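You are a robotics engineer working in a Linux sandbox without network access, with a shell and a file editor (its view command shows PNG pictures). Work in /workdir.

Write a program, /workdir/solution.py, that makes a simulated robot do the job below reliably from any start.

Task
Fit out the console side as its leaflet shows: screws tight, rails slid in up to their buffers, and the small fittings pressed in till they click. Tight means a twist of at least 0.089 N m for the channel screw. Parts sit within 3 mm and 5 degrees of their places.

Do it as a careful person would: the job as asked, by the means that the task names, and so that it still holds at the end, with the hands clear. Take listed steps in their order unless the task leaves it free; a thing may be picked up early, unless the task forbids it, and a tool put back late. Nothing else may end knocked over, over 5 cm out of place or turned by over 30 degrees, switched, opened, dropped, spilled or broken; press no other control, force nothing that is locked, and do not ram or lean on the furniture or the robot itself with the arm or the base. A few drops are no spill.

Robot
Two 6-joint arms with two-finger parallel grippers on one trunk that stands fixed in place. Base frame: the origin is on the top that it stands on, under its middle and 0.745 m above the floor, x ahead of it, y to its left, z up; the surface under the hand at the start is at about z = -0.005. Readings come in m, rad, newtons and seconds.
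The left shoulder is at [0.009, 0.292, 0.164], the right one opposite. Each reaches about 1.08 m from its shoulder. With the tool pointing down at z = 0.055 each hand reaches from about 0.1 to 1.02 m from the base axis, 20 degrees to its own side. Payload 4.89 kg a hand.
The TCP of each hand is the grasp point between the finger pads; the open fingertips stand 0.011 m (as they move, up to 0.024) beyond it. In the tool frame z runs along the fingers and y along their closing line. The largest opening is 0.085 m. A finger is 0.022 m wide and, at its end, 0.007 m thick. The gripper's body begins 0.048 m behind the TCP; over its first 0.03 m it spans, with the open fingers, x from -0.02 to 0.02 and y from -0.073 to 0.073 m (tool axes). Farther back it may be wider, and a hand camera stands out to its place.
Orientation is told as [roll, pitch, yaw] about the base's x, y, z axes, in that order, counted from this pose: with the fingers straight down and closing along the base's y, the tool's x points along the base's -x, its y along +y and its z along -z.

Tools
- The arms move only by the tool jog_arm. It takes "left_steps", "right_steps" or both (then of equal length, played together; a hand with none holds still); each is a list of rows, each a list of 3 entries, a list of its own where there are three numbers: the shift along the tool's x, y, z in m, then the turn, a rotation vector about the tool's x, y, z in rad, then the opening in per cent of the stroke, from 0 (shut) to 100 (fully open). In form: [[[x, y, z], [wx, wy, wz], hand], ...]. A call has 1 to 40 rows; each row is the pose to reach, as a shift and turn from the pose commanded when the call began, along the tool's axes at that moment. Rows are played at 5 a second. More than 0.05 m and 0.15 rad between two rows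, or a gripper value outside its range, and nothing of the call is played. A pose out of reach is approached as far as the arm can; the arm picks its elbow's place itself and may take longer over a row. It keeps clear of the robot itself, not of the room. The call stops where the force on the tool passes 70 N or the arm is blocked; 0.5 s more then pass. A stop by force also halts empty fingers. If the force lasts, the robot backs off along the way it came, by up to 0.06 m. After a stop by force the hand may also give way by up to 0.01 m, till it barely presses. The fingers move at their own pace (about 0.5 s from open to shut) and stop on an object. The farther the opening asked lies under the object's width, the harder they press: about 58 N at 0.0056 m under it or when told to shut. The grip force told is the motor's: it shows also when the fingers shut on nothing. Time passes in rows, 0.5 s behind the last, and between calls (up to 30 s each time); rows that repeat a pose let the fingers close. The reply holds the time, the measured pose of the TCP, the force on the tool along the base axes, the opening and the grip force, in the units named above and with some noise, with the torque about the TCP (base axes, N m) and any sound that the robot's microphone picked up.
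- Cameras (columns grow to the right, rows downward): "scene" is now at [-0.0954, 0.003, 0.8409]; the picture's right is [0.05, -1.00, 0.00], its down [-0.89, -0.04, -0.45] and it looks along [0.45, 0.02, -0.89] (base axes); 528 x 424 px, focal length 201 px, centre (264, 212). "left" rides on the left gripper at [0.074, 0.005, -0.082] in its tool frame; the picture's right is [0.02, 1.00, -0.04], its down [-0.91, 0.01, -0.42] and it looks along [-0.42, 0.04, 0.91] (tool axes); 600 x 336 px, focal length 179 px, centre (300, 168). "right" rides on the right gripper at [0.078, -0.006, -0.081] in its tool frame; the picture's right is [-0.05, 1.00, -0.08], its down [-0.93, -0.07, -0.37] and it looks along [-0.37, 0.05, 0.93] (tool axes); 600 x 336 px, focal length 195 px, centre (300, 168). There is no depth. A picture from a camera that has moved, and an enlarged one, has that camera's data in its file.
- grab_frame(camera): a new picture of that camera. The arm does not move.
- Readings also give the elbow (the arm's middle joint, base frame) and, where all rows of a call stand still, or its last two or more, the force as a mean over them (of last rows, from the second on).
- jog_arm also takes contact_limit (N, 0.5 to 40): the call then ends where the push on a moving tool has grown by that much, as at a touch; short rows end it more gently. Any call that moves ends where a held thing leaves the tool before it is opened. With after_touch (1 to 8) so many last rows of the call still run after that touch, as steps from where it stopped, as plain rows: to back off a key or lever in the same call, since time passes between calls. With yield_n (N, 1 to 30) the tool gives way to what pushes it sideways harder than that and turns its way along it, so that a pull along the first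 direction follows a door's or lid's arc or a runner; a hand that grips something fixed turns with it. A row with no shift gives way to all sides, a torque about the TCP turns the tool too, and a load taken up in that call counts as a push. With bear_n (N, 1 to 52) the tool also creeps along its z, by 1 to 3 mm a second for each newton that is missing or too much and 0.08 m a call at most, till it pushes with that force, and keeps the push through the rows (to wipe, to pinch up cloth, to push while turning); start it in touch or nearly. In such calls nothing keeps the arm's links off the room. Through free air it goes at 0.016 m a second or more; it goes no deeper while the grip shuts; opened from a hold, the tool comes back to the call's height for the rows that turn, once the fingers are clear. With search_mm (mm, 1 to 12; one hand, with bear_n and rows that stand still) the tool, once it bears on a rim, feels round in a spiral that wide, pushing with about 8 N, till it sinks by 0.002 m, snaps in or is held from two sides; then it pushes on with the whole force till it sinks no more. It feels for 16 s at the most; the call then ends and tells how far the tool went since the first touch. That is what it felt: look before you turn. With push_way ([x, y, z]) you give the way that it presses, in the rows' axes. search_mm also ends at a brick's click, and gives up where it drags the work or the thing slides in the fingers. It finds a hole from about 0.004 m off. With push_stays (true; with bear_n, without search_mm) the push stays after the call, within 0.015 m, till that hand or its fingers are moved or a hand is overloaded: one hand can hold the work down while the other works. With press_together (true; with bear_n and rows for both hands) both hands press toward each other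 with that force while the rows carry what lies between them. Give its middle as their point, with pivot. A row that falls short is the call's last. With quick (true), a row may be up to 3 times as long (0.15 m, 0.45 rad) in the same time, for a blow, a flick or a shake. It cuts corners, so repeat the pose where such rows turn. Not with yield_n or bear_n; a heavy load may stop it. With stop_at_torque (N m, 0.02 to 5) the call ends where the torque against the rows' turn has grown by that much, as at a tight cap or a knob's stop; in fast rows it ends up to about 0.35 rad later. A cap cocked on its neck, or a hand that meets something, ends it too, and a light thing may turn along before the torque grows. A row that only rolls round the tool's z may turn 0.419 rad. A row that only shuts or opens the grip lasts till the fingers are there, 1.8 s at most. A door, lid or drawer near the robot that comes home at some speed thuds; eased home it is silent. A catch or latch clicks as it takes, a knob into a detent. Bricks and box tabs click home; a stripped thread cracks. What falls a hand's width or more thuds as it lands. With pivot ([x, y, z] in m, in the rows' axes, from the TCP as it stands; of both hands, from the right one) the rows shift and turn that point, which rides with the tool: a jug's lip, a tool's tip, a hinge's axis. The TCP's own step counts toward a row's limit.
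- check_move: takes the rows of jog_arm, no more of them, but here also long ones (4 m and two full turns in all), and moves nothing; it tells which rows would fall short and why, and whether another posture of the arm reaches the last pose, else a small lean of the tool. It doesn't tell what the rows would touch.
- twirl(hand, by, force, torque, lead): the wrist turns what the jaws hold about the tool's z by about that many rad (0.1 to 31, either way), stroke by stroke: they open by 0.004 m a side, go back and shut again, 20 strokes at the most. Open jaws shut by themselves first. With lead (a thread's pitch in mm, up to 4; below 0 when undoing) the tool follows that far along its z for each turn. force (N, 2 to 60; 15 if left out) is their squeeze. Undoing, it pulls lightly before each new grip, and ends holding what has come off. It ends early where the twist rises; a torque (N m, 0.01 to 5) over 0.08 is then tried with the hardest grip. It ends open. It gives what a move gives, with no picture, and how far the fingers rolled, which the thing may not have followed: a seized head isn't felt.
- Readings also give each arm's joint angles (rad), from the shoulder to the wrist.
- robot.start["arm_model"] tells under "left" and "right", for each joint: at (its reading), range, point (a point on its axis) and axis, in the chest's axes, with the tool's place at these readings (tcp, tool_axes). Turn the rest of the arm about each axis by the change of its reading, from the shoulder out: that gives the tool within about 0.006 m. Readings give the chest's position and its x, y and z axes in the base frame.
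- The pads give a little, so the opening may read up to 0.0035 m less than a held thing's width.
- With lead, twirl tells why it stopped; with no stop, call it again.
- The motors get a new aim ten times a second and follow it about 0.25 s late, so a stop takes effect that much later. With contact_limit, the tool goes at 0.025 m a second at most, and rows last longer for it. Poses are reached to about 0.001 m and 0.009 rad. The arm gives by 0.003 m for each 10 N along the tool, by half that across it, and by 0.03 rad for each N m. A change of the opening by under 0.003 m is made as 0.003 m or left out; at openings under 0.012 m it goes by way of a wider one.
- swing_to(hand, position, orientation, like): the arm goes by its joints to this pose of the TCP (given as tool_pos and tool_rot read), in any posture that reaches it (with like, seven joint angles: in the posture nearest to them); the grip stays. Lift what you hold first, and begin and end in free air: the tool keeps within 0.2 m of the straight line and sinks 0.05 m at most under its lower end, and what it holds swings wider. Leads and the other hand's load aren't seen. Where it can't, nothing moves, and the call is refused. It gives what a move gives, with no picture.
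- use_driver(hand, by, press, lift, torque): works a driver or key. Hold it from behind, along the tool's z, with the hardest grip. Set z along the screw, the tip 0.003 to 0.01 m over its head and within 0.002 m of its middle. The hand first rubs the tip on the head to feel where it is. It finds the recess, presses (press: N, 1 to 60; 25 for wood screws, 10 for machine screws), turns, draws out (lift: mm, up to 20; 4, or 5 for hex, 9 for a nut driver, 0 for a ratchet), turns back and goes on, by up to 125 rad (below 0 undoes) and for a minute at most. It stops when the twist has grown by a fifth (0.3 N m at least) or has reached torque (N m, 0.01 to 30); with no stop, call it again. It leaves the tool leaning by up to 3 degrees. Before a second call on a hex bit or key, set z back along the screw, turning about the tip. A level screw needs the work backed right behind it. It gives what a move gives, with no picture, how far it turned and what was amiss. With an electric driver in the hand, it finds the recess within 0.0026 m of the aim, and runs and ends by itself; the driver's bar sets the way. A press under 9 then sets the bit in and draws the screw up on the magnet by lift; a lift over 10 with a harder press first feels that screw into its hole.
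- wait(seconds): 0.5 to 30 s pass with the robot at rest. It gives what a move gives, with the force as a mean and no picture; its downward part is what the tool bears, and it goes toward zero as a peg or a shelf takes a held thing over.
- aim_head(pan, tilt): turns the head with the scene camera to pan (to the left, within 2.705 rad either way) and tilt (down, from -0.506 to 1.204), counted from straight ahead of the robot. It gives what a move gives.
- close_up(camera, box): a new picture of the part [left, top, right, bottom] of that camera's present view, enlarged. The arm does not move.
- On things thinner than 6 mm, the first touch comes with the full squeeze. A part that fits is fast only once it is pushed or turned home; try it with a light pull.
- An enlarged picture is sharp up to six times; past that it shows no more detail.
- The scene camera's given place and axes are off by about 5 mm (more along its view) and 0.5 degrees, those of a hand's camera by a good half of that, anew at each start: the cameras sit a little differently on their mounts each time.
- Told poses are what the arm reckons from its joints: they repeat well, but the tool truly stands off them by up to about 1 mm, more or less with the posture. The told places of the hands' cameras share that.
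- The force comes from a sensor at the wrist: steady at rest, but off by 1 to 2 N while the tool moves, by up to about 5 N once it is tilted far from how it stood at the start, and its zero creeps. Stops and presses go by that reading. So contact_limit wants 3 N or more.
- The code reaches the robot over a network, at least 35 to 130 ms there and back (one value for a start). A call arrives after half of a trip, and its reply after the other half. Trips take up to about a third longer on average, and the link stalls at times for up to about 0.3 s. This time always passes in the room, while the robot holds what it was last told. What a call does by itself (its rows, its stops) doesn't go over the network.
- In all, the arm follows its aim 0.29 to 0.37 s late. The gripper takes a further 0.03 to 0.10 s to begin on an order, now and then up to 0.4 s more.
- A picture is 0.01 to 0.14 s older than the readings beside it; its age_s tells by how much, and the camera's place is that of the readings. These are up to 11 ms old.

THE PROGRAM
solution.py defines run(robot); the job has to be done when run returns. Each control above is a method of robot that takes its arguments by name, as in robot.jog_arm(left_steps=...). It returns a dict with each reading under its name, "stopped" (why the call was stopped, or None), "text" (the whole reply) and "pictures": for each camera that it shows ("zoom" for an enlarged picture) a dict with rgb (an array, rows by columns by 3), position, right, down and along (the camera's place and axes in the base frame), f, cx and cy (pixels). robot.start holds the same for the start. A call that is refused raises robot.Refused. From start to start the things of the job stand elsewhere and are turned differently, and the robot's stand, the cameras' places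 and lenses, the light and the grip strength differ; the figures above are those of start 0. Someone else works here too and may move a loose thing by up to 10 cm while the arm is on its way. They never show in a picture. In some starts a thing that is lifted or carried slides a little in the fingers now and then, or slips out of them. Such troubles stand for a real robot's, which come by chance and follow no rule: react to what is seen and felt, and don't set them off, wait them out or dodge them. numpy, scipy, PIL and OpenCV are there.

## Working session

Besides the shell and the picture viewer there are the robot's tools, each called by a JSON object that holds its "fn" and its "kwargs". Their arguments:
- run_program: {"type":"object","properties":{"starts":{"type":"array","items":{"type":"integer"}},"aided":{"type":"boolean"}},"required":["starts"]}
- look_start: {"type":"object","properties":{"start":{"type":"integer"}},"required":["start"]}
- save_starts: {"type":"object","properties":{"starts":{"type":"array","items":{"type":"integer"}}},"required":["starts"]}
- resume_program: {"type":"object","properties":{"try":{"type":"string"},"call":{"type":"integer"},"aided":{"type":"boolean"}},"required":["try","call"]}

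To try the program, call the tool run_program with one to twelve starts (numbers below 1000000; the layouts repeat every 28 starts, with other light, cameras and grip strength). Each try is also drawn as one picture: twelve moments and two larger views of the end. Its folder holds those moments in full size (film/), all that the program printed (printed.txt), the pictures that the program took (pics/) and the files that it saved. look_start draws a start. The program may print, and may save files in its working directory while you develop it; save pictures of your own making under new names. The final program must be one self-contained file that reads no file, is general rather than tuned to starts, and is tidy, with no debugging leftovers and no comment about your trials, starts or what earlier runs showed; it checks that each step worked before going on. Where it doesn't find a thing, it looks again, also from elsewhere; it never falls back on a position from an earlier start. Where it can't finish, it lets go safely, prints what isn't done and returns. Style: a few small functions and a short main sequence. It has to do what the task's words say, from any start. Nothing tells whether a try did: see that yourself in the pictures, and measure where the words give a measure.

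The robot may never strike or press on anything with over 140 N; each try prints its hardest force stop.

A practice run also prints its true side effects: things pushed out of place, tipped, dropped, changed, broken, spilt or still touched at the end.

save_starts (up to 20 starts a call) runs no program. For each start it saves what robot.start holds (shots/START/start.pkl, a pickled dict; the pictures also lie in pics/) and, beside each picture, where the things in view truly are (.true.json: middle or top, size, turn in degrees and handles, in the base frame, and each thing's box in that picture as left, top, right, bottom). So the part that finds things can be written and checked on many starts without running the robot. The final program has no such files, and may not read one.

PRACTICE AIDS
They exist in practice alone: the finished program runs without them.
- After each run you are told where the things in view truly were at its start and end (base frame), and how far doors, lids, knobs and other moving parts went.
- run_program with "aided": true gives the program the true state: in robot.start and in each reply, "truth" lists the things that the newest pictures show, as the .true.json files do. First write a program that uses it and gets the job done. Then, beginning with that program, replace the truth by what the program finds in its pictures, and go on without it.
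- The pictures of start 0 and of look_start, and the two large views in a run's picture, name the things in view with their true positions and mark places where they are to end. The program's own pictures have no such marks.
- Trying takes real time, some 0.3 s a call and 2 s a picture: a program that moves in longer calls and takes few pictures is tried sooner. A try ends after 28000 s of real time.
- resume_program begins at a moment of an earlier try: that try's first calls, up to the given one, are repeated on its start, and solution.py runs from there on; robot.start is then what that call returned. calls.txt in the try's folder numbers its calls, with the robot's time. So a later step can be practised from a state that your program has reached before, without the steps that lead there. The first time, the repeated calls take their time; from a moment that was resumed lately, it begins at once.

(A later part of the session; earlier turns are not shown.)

{"fn": "run_program", "kwargs": {"starts": [0,2,3,5,6,10], "aided": true}}

```text
start 0: the program ran to its end; ended at 1363 s after 976 calls; force stops 0; side effects: none; picture: runs/029_start0/film.png
truly, at the start (base frame, m): runner channel middle [0.22, 0.39, 0.007], turned -83.0 degrees; runner rail middle [0.395, 0.377, 0.017], turned -75.0 degrees; runner channel middle [0.287, 0.389, 0.007], turned -85.0 degrees; runner rail middle [0.462, 0.373, 0.017], turned -77.0 degrees; runner buffer middle [0.293, -0.17, 0.021], turned -91.0 degrees; release catch middle [0.336, -0.221, 0.016], turned -91.0 degrees; panel clip middle [0.291, -0.28, 0.016], turned -1.0 degrees; runner buffer middle [0.292, -0.21, 0.021], turned -90.0 degrees; release catch middle [0.334, -0.311, 0.016],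 turned -91.0 degrees; panel clip middle [0.289, -0.345, 0.016], turned -1.0 degrees; channel screw middle [0.245, -0.189, 0.013], turned -91.0 degrees; channel screw middle [0.244, -0.239, 0.013], turned -91.0 degrees; channel screw middle [0.242, -0.289, 0.013], turned -91.0 degrees; channel screw middle [0.241, -0.339, 0.013], turned -91.0 degrees; fluted dowel middle [0.202, -0.163, 0.014], turned -91.0 degrees; fluted dowel middle [0.201, -0.203, 0.014], turned -91.0 degrees
truly, at the end (base frame, m): runner channel middle [0.367, 0.069, 0.04], turned -91.0 degrees; runner rail middle [0.276, 0.08, 0.052], turned -91.0 degrees; runner channel middle [0.277, 0.071, 0.04], turned -91.0 degrees; runner rail middle [0.367, 0.079, 0.052], turned -91.0 degrees; runner buffer middle [0.274, -0.042, 0.05], turned -92.0 degrees; release catch middle [0.277, 0.13, 0.056], turned -91.0 degrees; panel clip middle [0.273, -0.081, 0.042], turned 89.0 degrees; runner buffer middle [0.364, -0.044, 0.05], turned -91.0 degrees; panel clip middle [0.363, -0.083, 0.042], turned 88.0 degrees; electric cross screwdriver middle [0.456, -0.266, 0.154], turned -122.0 degrees; cross screwdriver middle [0.5, -0.194, 0.096], turned -121.0 degrees; tool block middle [0.479, -0.229, 0.03], turned -121.0 degrees; console side middle [0.321, 0.049, 0.028], turned -91.0 degrees
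truly, parts that move: electric cross screwdriver shaft turns from 0 (shut) to 360 (open) degrees: 0.1 at the start, 0.1 to 0.1 on the way, 0.1 at the end; way bar (green end pushed in: it drives in; red: o slides from -5 (shut) to 5 (open) mm: 5 at the start, 5 to 5 on the way, 5 at the end
#449 not taken dowel w18.0 False
#546 not taken dowel w18.0 False
#552 not taken dowel w18.0 False
#557 not taken dowel w18.0 False
#565 not taken dowel w18.0 False
#570 not taken dowel w18.0 False
#575 not taken dowel w18.0 False
#583 not taken dowel w18.0 True
#588 not taken dowel w18.0 False
#589 TROUBLE the dowel cannot be gripped
#601 not taken dowel w18.0 False
#606 not taken dowel w18.0 False
#611 not taken dowel w18.0 False
#622 not taken dowel w18.0 False
#627 not taken dowel w18.0 False
#632 not taken dowel w18.0 True
#669 not taken dowel w18.0 False
#674 not taken dowel w18.0 False
#685 not taken dowel w18.0 False
#696 not taken dowel w18.0 False
#701 not taken dowel w18.0 False
#715 not taken dowel w18.0 False
#720 not taken dowel w18.0 False
#734 not taken dowel w18.0 False
#736 TROUBLE the dowel cannot be gripped
#745 not taken dowel w18.0 False
#759 not taken dowel w18.0 False
#776 not taken dowel w18.0 False
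#796 not taken dowel w18.0 False
#804 not taken dowel w18.0 False
#809 not taken dowel w18.0 False
#817 not taken dowel w18.0 False
#822 not taken dowel w18.0 False
#823 TROUBLE the dowel cannot be gripped
#832 not taken dowel w18.0 False
#843 not taken dowel w18.0 False
#848 not taken dowel w18.0 False
#856 not taken dowel w18.0 False
#867 not taken dowel w18.0 False
#872 not taken dowel w18.0 False
#883 not taken dowel w18.0 False
#888 not taken dowel w18.0 False
#889 TROUBLE the dowel cannot be gripped
#898 not taken dowel w18.0 False
#909 not taken dowel w18.0 False
#920 not taken dowel w18.0 False
#925 not taken dowel w18.0 False
#939 not taken dowel w18.0 False
#944 not taken dowel w18.0 False
#958 not taken dowel w18.0 False
#972 not taken dowel w18.0 False
#973 TROUBLE the dowel cannot be gripped
Stopped: the dowel cannot be gripped. Not done: the fitting of each dowel.
calls 976 cpu 116 real 1322

start 2: the program ran to its end; ended at 420 s after 270 calls; force stops 0; side effects: none; picture: runs/029_start2/film.png
truly, at the start (base frame, m): runner channel middle [0.212, 0.383, 0.004], turned -90.0 degrees; runner rail middle [0.359, 0.39, 0.014], turned -90.0 degrees; runner channel middle [0.276, 0.39, 0.004], turned -92.0 degrees; runner rail middle [0.432, 0.368, 0.014], turned -86.0 degrees; runner buffer middle [0.315, -0.165, 0.018], turned -72.0 degrees; release catch middle [0.335, -0.216, 0.013], turned -90.0 degrees; panel clip middle [0.291, -0.277, 0.013], turned 0.0 degrees; runner buffer middle [0.295, -0.206, 0.018], turned -89.0 degrees; release catch middle [0.336, -0.306, 0.013], turned -90.0 degrees; panel clip middle [0.292, -0.342, 0.013], turned 0.0 degrees; fluted dowel middle [0.2, -0.162, 0.011], turned -90.0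 degrees; fluted dowel middle [0.2, -0.202, 0.011], turned -90.0 degrees; fluted dowel middle [0.2, -0.242, 0.011], turned -90.0 degrees; fluted dowel middle [0.201, -0.282, 0.011], turned -90.0 degrees; fluted dowel middle [0.201, -0.322, 0.011], turned -90.0 degrees; fluted dowel middle [0.201, -0.362, 0.011], turned -90.0 degrees
truly, at the end (base frame, m): runner channel middle [0.358, 0.075, 0.037], turned -90.0 degrees; runner rail middle [0.359, 0.39, 0.014], turned -90.0 degrees; runner channel middle [0.268, 0.075, 0.037], turned -90.0 degrees; runner rail middle [0.432, 0.368, 0.014], turned -86.0 degrees; runner buffer middle [0.315, -0.165, 0.018], turned -72.0 degrees; release catch middle [0.335, -0.216, 0.013], turned -90.0 degrees; panel clip middle [0.291, -0.277, 0.013], turned 0.0 degrees; runner buffer middle [0.295, -0.206, 0.018], turned -89.0 degrees; release catch middle [0.336, -0.306, 0.013], turned -90.0 degrees; panel clip middle [0.292, -0.342, 0.013], turned 0.0 degrees; channel screw middle [0.267, 0.144, 0.032], turned -146.0 degrees; channel screw middle [0.268, 0.029, 0.041], turned -107.0 degrees; fluted dowel middle [0.2, -0.162, 0.011], turned -90.0 degrees; fluted dowel middle [0.2, -0.202, 0.011], turned -90.0 degrees; fluted dowel middle [0.2, -0.242, 0.011], turned -90.0 degrees; fluted dowel middle [0.201, -0.282, 0.011], turned -90.0 degrees
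truly, parts that move: way bar (green end pushed in: it drives in; red: o slides from -5 (shut) to 5 (open) mm: 5 at the start, 5 to 5 on the way, 5 at the end; electric cross screwdriver shaft turns from 0 (shut) to 360 (open) degrees: 0.1 at the start, 0.1 to 0.1 on the way, 0.1 at the end
#259 TROUBLE the right arm does not get to its aim
Stopped: the right arm does not get to its aim. Not done: the fitting of each screw, buffer, rail, catch, clip, dowel.
calls 270 cpu 33 real 443

start 3: the program ran to its end; ended at 1028 s after 634 calls; force stops 1, the hardest at 89 N; side effects: none; picture: runs/029_start3/film.png
truly, at the start (base frame, m): runner channel middle [0.189, 0.327, 0.008], turned -95.0 degrees; runner rail middle [0.343, 0.335, 0.017], turned -87.0 degrees; runner channel middle [0.279, 0.323, 0.008], turned -88.0 degrees; runner rail middle [0.453, 0.368, 0.017], turned -102.0 degrees; runner buffer middle [0.296, -0.221, 0.022], turned -101.0 degrees; release catch middle [0.359, -0.269, 0.016], turned -87.0 degrees; panel clip middle [0.318, -0.331, 0.016], turned 3.0 degrees; runner buffer middle [0.317, -0.261, 0.022], turned -99.0 degrees; release catch middle [0.364, -0.359, 0.016], turned -87.0 degrees; panel clip middle [0.322, -0.396, 0.016], turned 3.0 degrees; fluted dowel middle [0.223, -0.261, 0.014], turned -87.0 degrees; fluted dowel middle [0.225, -0.301, 0.014], turned -87.0 degrees; cross screwdriver middle [0.563, -0.212, 0.096], turned -95.0 degrees; electric cross screwdriver middle [0.554, -0.296, 0.154], turned -95.0 degrees; console side middle [0.324, 0.0, 0.028], turned -87.0 degrees; console side leaflet middle [0.633, 0.114, 0.128], turned -87.0 degrees
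truly, at the end (base frame, m): runner channel middle [0.368, 0.023, 0.041], turned -87.0 degrees; runner rail middle [0.277, 0.03, 0.052], turned -87.0 degrees; runner channel middle [0.278, 0.018, 0.041], turned -87.0 degrees; runner rail middle [0.367, 0.033, 0.052], turned -87.0 degrees; runner buffer middle [0.284, -0.095, 0.05], turned -87.0 degrees; release catch middle [0.274, 0.08, 0.057], turned -87.0 degrees; panel clip middle [0.376, -0.129, 0.042], turned 93.0 degrees; runner buffer middle [0.374, -0.09, 0.05], turned -87.0 degrees; release catch middle [0.364, 0.083, 0.057], turned -87.0 degrees; panel clip middle [0.286, -0.134, 0.042], turned 93.0 degrees; channel screw middle [0.274, 0.088, 0.035], turned -142.0 degrees; fluted dowel middle [0.425, 0.115, 0.04], turned -87.0 degrees; fluted dowel middle [0.223, -0.116, 0.039], turned -72.0 degrees; console side middle [0.324, -0.001, 0.028], turned -87.0 degrees; cross screwdriver middle [0.562, -0.212, 0.096], turned -96.0 degrees; electric cross screwdriver middle [0.551, -0.296, 0.154], turned -95.0 degrees
truly, parts that move: way bar (green end pushed in: it drives in; red: o slides from -5 (shut) to 5 (open) mm: 5 at the start, 5 to 5 on the way, 5 at the end; electric cross screwdriver shaft turns from 0 (shut) to 360 (open) degrees: 0.1 at the start, -7549.2 to 0.1 on the way, -7549.2 at the end
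#453 not taken dowel w18.0 True
#512 STOP stopped in row 5 (left hand): the force on the tool passed its limit at 89 N (the readings are from after the stop); the
The console side is fitted out.
calls 634 cpu 48 real 1141

start 5: the program ran to its end; ended at 8 s after 5 calls; force stops 1, the hardest at 82 N; side effects: none; picture: runs/029_start5/film.png
truly, at the start (base frame, m): runner channel middle [0.234, 0.343, 0.009], turned -95.0 degrees; runner rail middle [0.427, 0.362, 0.018], turned -87.0 degrees; runner channel middle [0.344, 0.316, 0.009], turned -95.0 degrees; runner rail middle [0.492, 0.3, 0.018], turned -96.0 degrees; runner buffer middle [0.266, -0.221, 0.023], turned -87.0 degrees; release catch middle [0.304, -0.266, 0.017], turned -98.0 degrees; panel clip middle [0.252, -0.32, 0.017], turned -8.0 degrees; runner buffer middle [0.257, -0.273, 0.023], turned -88.0 degrees; release catch middle [0.291, -0.356, 0.017], turned -98.0 degrees; panel clip middle [0.243, -0.384, 0.017], turned -8.0 degrees; cross screwdriver middle [0.448, -0.322, 0.097], turned -109.0 degrees; electric cross screwdriver middle [0.42, -0.401, 0.155], turned -109.0 degrees; console side leaflet middle [0.608, 0.065, 0.129], turned -94.0 degrees; way bar (green end pushed in: it drives in; red: o middle [0.415, -0.4, 0.105], slid to 0.005 (shut -0.005, open 0.005); console side middle [0.323, 0.004, 0.029], turned -98.0 degrees; tool block middle [0.435, -0.361, 0.031], turned -109.0 degrees
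truly, at the end (base frame, m): runner channel middle [0.234, 0.343, 0.009], turned -95.0 degrees; runner rail middle [0.427, 0.362, 0.018], turned -87.0 degrees; runner channel middle [0.344, 0.316, 0.009], turned -95.0 degrees; runner rail middle [0.492, 0.3, 0.018], turned -96.0 degrees; runner buffer middle [0.266, -0.221, 0.023], turned -87.0 degrees; release catch middle [0.304, -0.266, 0.017], turned -98.0 degrees; panel clip middle [0.252, -0.32, 0.017], turned -8.0 degrees; runner buffer middle [0.257, -0.273, 0.023], turned -88.0 degrees; release catch middle [0.291, -0.356, 0.017], turned -98.0 degrees; panel clip middle [0.243, -0.384, 0.017], turned -8.0 degrees; cross screwdriver middle [0.448, -0.322, 0.097], turned -109.0 degrees; electric cross screwdriver middle [0.42, -0.401, 0.155], turned -109.0 degrees; way bar (green end pushed in: it drives in; red: o middle [0.415, -0.4, 0.105], slid to 0.005 (shut -0.005, open 0.005); tool block middle [0.435, -0.361, 0.031], turned -109.0 degrees; electric cross screwdriver shaft middle [0.421, -0.401, 0.051], turned to 0.1 degrees (shut 0.0, open 360.0); console side leaflet middle [0.608, 0.065, 0.129], turned -94.0 degrees
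truly, parts that move: way bar (green end pushed in: it drives in; red: o slides from -5 (shut) to 5 (open) mm: 5 at the start, 5 to 5 on the way, 5 at the end; electric cross screwdriver shaft turns from 0 (shut) to 360 (open) degrees: 0.1 at the start, 0.1 to 0.1 on the way, 0.1 at the end
#4 STOP stopped in row 5 (right hand): the force on the tool passed its limit at 82 N (the readings are from after the stop); th
#4 TROUBLE the right arm was stopped in row 5 (right hand): the force on the tool passed its limit at 82 N (the
Stopped: the right arm was stopped in row 5 (right hand): the force on the tool passed its limit at 82 N (the readings are from after the stop); the commanded pose is now the measured one. Not done: the fitting of each channel, screw, buffer, rail, catch, clip, dowel.
calls 5 cpu 0 real 5

start 6: the program ran to its end; ended at 512 s after 264 calls; force stops 0; side effects: none; picture: runs/029_start6/film.png
truly, at the start (base frame, m): runner channel middle [0.221, 0.362, 0.005], turned -98.0 degrees; runner rail middle [0.394, 0.359, 0.014], turned -89.0 degrees; runner channel middle [0.318, 0.347, 0.005], turned -97.0 degrees; runner rail middle [0.466, 0.355, 0.014], turned -89.0 degrees; runner buffer middle [0.315, -0.191, 0.019], turned -89.0 degrees; release catch middle [0.327, -0.242, 0.013], turned -94.0 degrees; panel clip middle [0.279, -0.3, 0.013], turned -4.0 degrees; runner buffer middle [0.276, -0.214, 0.019], turned -105.0 degrees; release catch middle [0.321, -0.332, 0.013], turned -94.0 degrees; panel clip middle [0.275, -0.364, 0.013], turned -4.0 degrees; channel screw middle [0.237, -0.207, 0.01], turned -94.0 degrees; channel screw middle [0.234, -0.257, 0.01], turned -94.0 degrees; channel screw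 middle [0.231, -0.307, 0.01], turned -94.0 degrees; channel screw middle [0.228, -0.357, 0.01], turned -94.0 degrees; electric cross screwdriver middle [0.517, -0.276, 0.151], turned -88.0 degrees; console side leaflet middle [0.592, 0.106, 0.125], turned -97.0 degrees
truly, at the end (base frame, m): runner channel middle [0.369, 0.046, 0.038], turned -94.0 degrees; runner rail middle [0.394, 0.359, 0.014], turned -89.0 degrees; runner channel middle [0.28, 0.052, 0.038], turned -94.0 degrees; runner rail middle [0.466, 0.355, 0.014], turned -89.0 degrees; runner buffer middle [0.315, -0.191, 0.019], turned -89.0 degrees; release catch middle [0.327, -0.242, 0.013], turned -94.0 degrees; panel clip middle [0.279, -0.3, 0.013], turned -4.0 degrees; runner buffer middle [0.276, -0.214, 0.019], turned -105.0 degrees; release catch middle [0.321, -0.332, 0.013], turned -94.0 degrees; panel clip middle [0.275, -0.364, 0.013], turned -4.0 degrees; channel screw middle [0.284, 0.122, 0.032], turned -145.0 degrees; channel screw middle [0.277, 0.007, 0.032], turned -151.0 degrees; channel screw middle [0.367, 0.001, 0.042], turned -109.0 degrees; fluted dowel middle [0.196, -0.179, 0.011], turned -94.0 degrees; fluted dowel middle [0.193, -0.219, 0.011], turned -94.0 degrees; fluted dowel middle [0.191, -0.259, 0.011], turned -94.0 degrees
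truly, parts that move: way bar (green end pushed in: it drives in; red: o slides from -5 (shut) to 5 (open) mm: 5 at the start, 5 to 5 on the way, 5 at the end; electric cross screwdriver shaft turns from 0 (shut) to 360 (open) degrees: 0.1 at the start, 0.1 to 0.1 on the way, 0.1 at the end
#256 TROUBLE a screw does not get tight
Stopped: a screw does not get tight. Not done: the fitting of each screw, buffer, rail, catch, clip, dowel.
calls 264 cpu 32 real 605

start 10: the program ran to its end; ended at 453 s after 250 calls; force stops 0; side effects: none; picture: runs/029_start10/film.png
truly, at the start (base frame, m): runner channel middle [0.223, 0.373, 0.012], turned -102.0 degrees; runner rail middle [0.395, 0.355, 0.021], turned -90.0 degrees; runner channel middle [0.328, 0.355, 0.012], turned -95.0 degrees; runner rail middle [0.503, 0.328, 0.017], turned -95.0 degrees; runner buffer middle [0.286, -0.196, 0.025], turned -95.0 degrees; release catch middle [0.312, -0.239, 0.02], turned -96.0 degrees; panel clip middle [0.262, -0.295, 0.02], turned -6.0 degrees; runner buffer middle [0.267, -0.246, 0.025], turned -90.0 degrees; release catch middle [0.303, -0.329, 0.02], turned -96.0 degrees; panel clip middle [0.256, -0.359, 0.02], turned -6.0 degrees; electric cross screwdriver middle [0.453, -0.353, 0.158], turned -117.0 degrees; way bar (green end pushed in: it drives in; red: o middle [0.449, -0.351, 0.107], slid to 0.005 (shut -0.005, open 0.005); console side leaflet middle [0.623, 0.132, 0.131], turned -98.0 degrees; cross screwdriver middle [0.493, -0.279, 0.1], turned -117.0 degrees; electric cross screwdriver shaft middle [0.454, -0.353, 0.054], turned to 0.1 degrees (shut 0.0, open 360.0); tool block middle [0.474, -0.315, 0.034], turned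 -117.0 degrees
truly, at the end (base frame, m): runner channel middle [0.366, 0.047, 0.045], turned -96.0 degrees; runner rail middle [0.395, 0.355, 0.021], turned -90.0 degrees; runner channel middle [0.276, 0.056, 0.045], turned -96.0 degrees; runner rail middle [0.503, 0.328, 0.017], turned -95.0 degrees; runner buffer middle [0.286, -0.196, 0.025], turned -95.0 degrees; release catch middle [0.312, -0.239, 0.02], turned -96.0 degrees; panel clip middle [0.262, -0.295, 0.02], turned -6.0 degrees; runner buffer middle [0.267, -0.246, 0.025], turned -90.0 degrees; release catch middle [0.303, -0.329, 0.02], turned -96.0 degrees; panel clip middle [0.256, -0.359, 0.02], turned -6.0 degrees; channel screw middle [0.272, 0.012, 0.048], turned -110.0 degrees; fluted dowel middle [0.183, -0.171, 0.018], turned -96.0 degrees; fluted dowel middle [0.179, -0.211, 0.018], turned -96.0 degrees; fluted dowel middle [0.175, -0.251, 0.018], turned -96.0 degrees; fluted dowel middle [0.171, -0.291, 0.018], turned -96.0 degrees; fluted dowel middle [0.167, -0.331, 0.018], turned -96.0 degrees
truly, parts that move: way bar (green end pushed in: it drives in; red: o slides from -5 (shut) to 5 (open) mm: 5 at the start, 5 to 5 on the way, 5 at the end; electric cross screwdriver shaft turns from 0 (shut) to 360 (open) degrees: 0.1 at the start, 0.1 to 0.1 on the way, 0.1 at the end
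#241 TROUBLE a screw does not get tight
Stopped: a screw does not get tight. Not done: the fitting of each screw, buffer, rail, catch, clip, dowel.
calls 250 cpu 31 real 502
```

```bash
cd /workdir && ls && wc -l src/*.py dev/*.py && ls runs | tail -12
```

```text
__pycache__
build.sh
dev
mont.py
pics
runs
shots
solution.py
src
start0
   230 src/a_base.py
   120 src/b_panel.py
   100 src/c_parts.py
   188 src/d_sight.py
   119 src/f_room.py
   166 src/g_fetch.py
   179 src/h_fit.py
    50 src/i_driver.py
    70 src/j_main.py
    54 dev/ba0.py
    28 dev/base0.py
    26 dev/bench.py
    46 dev/common.py
    74 dev/log.py
    27 dev/m1.py
    23 dev/m2.py
    18 dev/m3.py
    27 dev/m4.py
    40 dev/m5.py
   134 dev/m6.py
    21 dev/m_parts.py
    19 dev/m_reach.py
    52 dev/off.py
     5 dev/state.py
    13 dev/sub.py
    26 dev/t1.py
  1855 total
025_start1
025_start10
026_start10
027_start1
027_start10
028_start1
029_start0
029_start10
029_start2
029_start3
029_start5
029_start6
```

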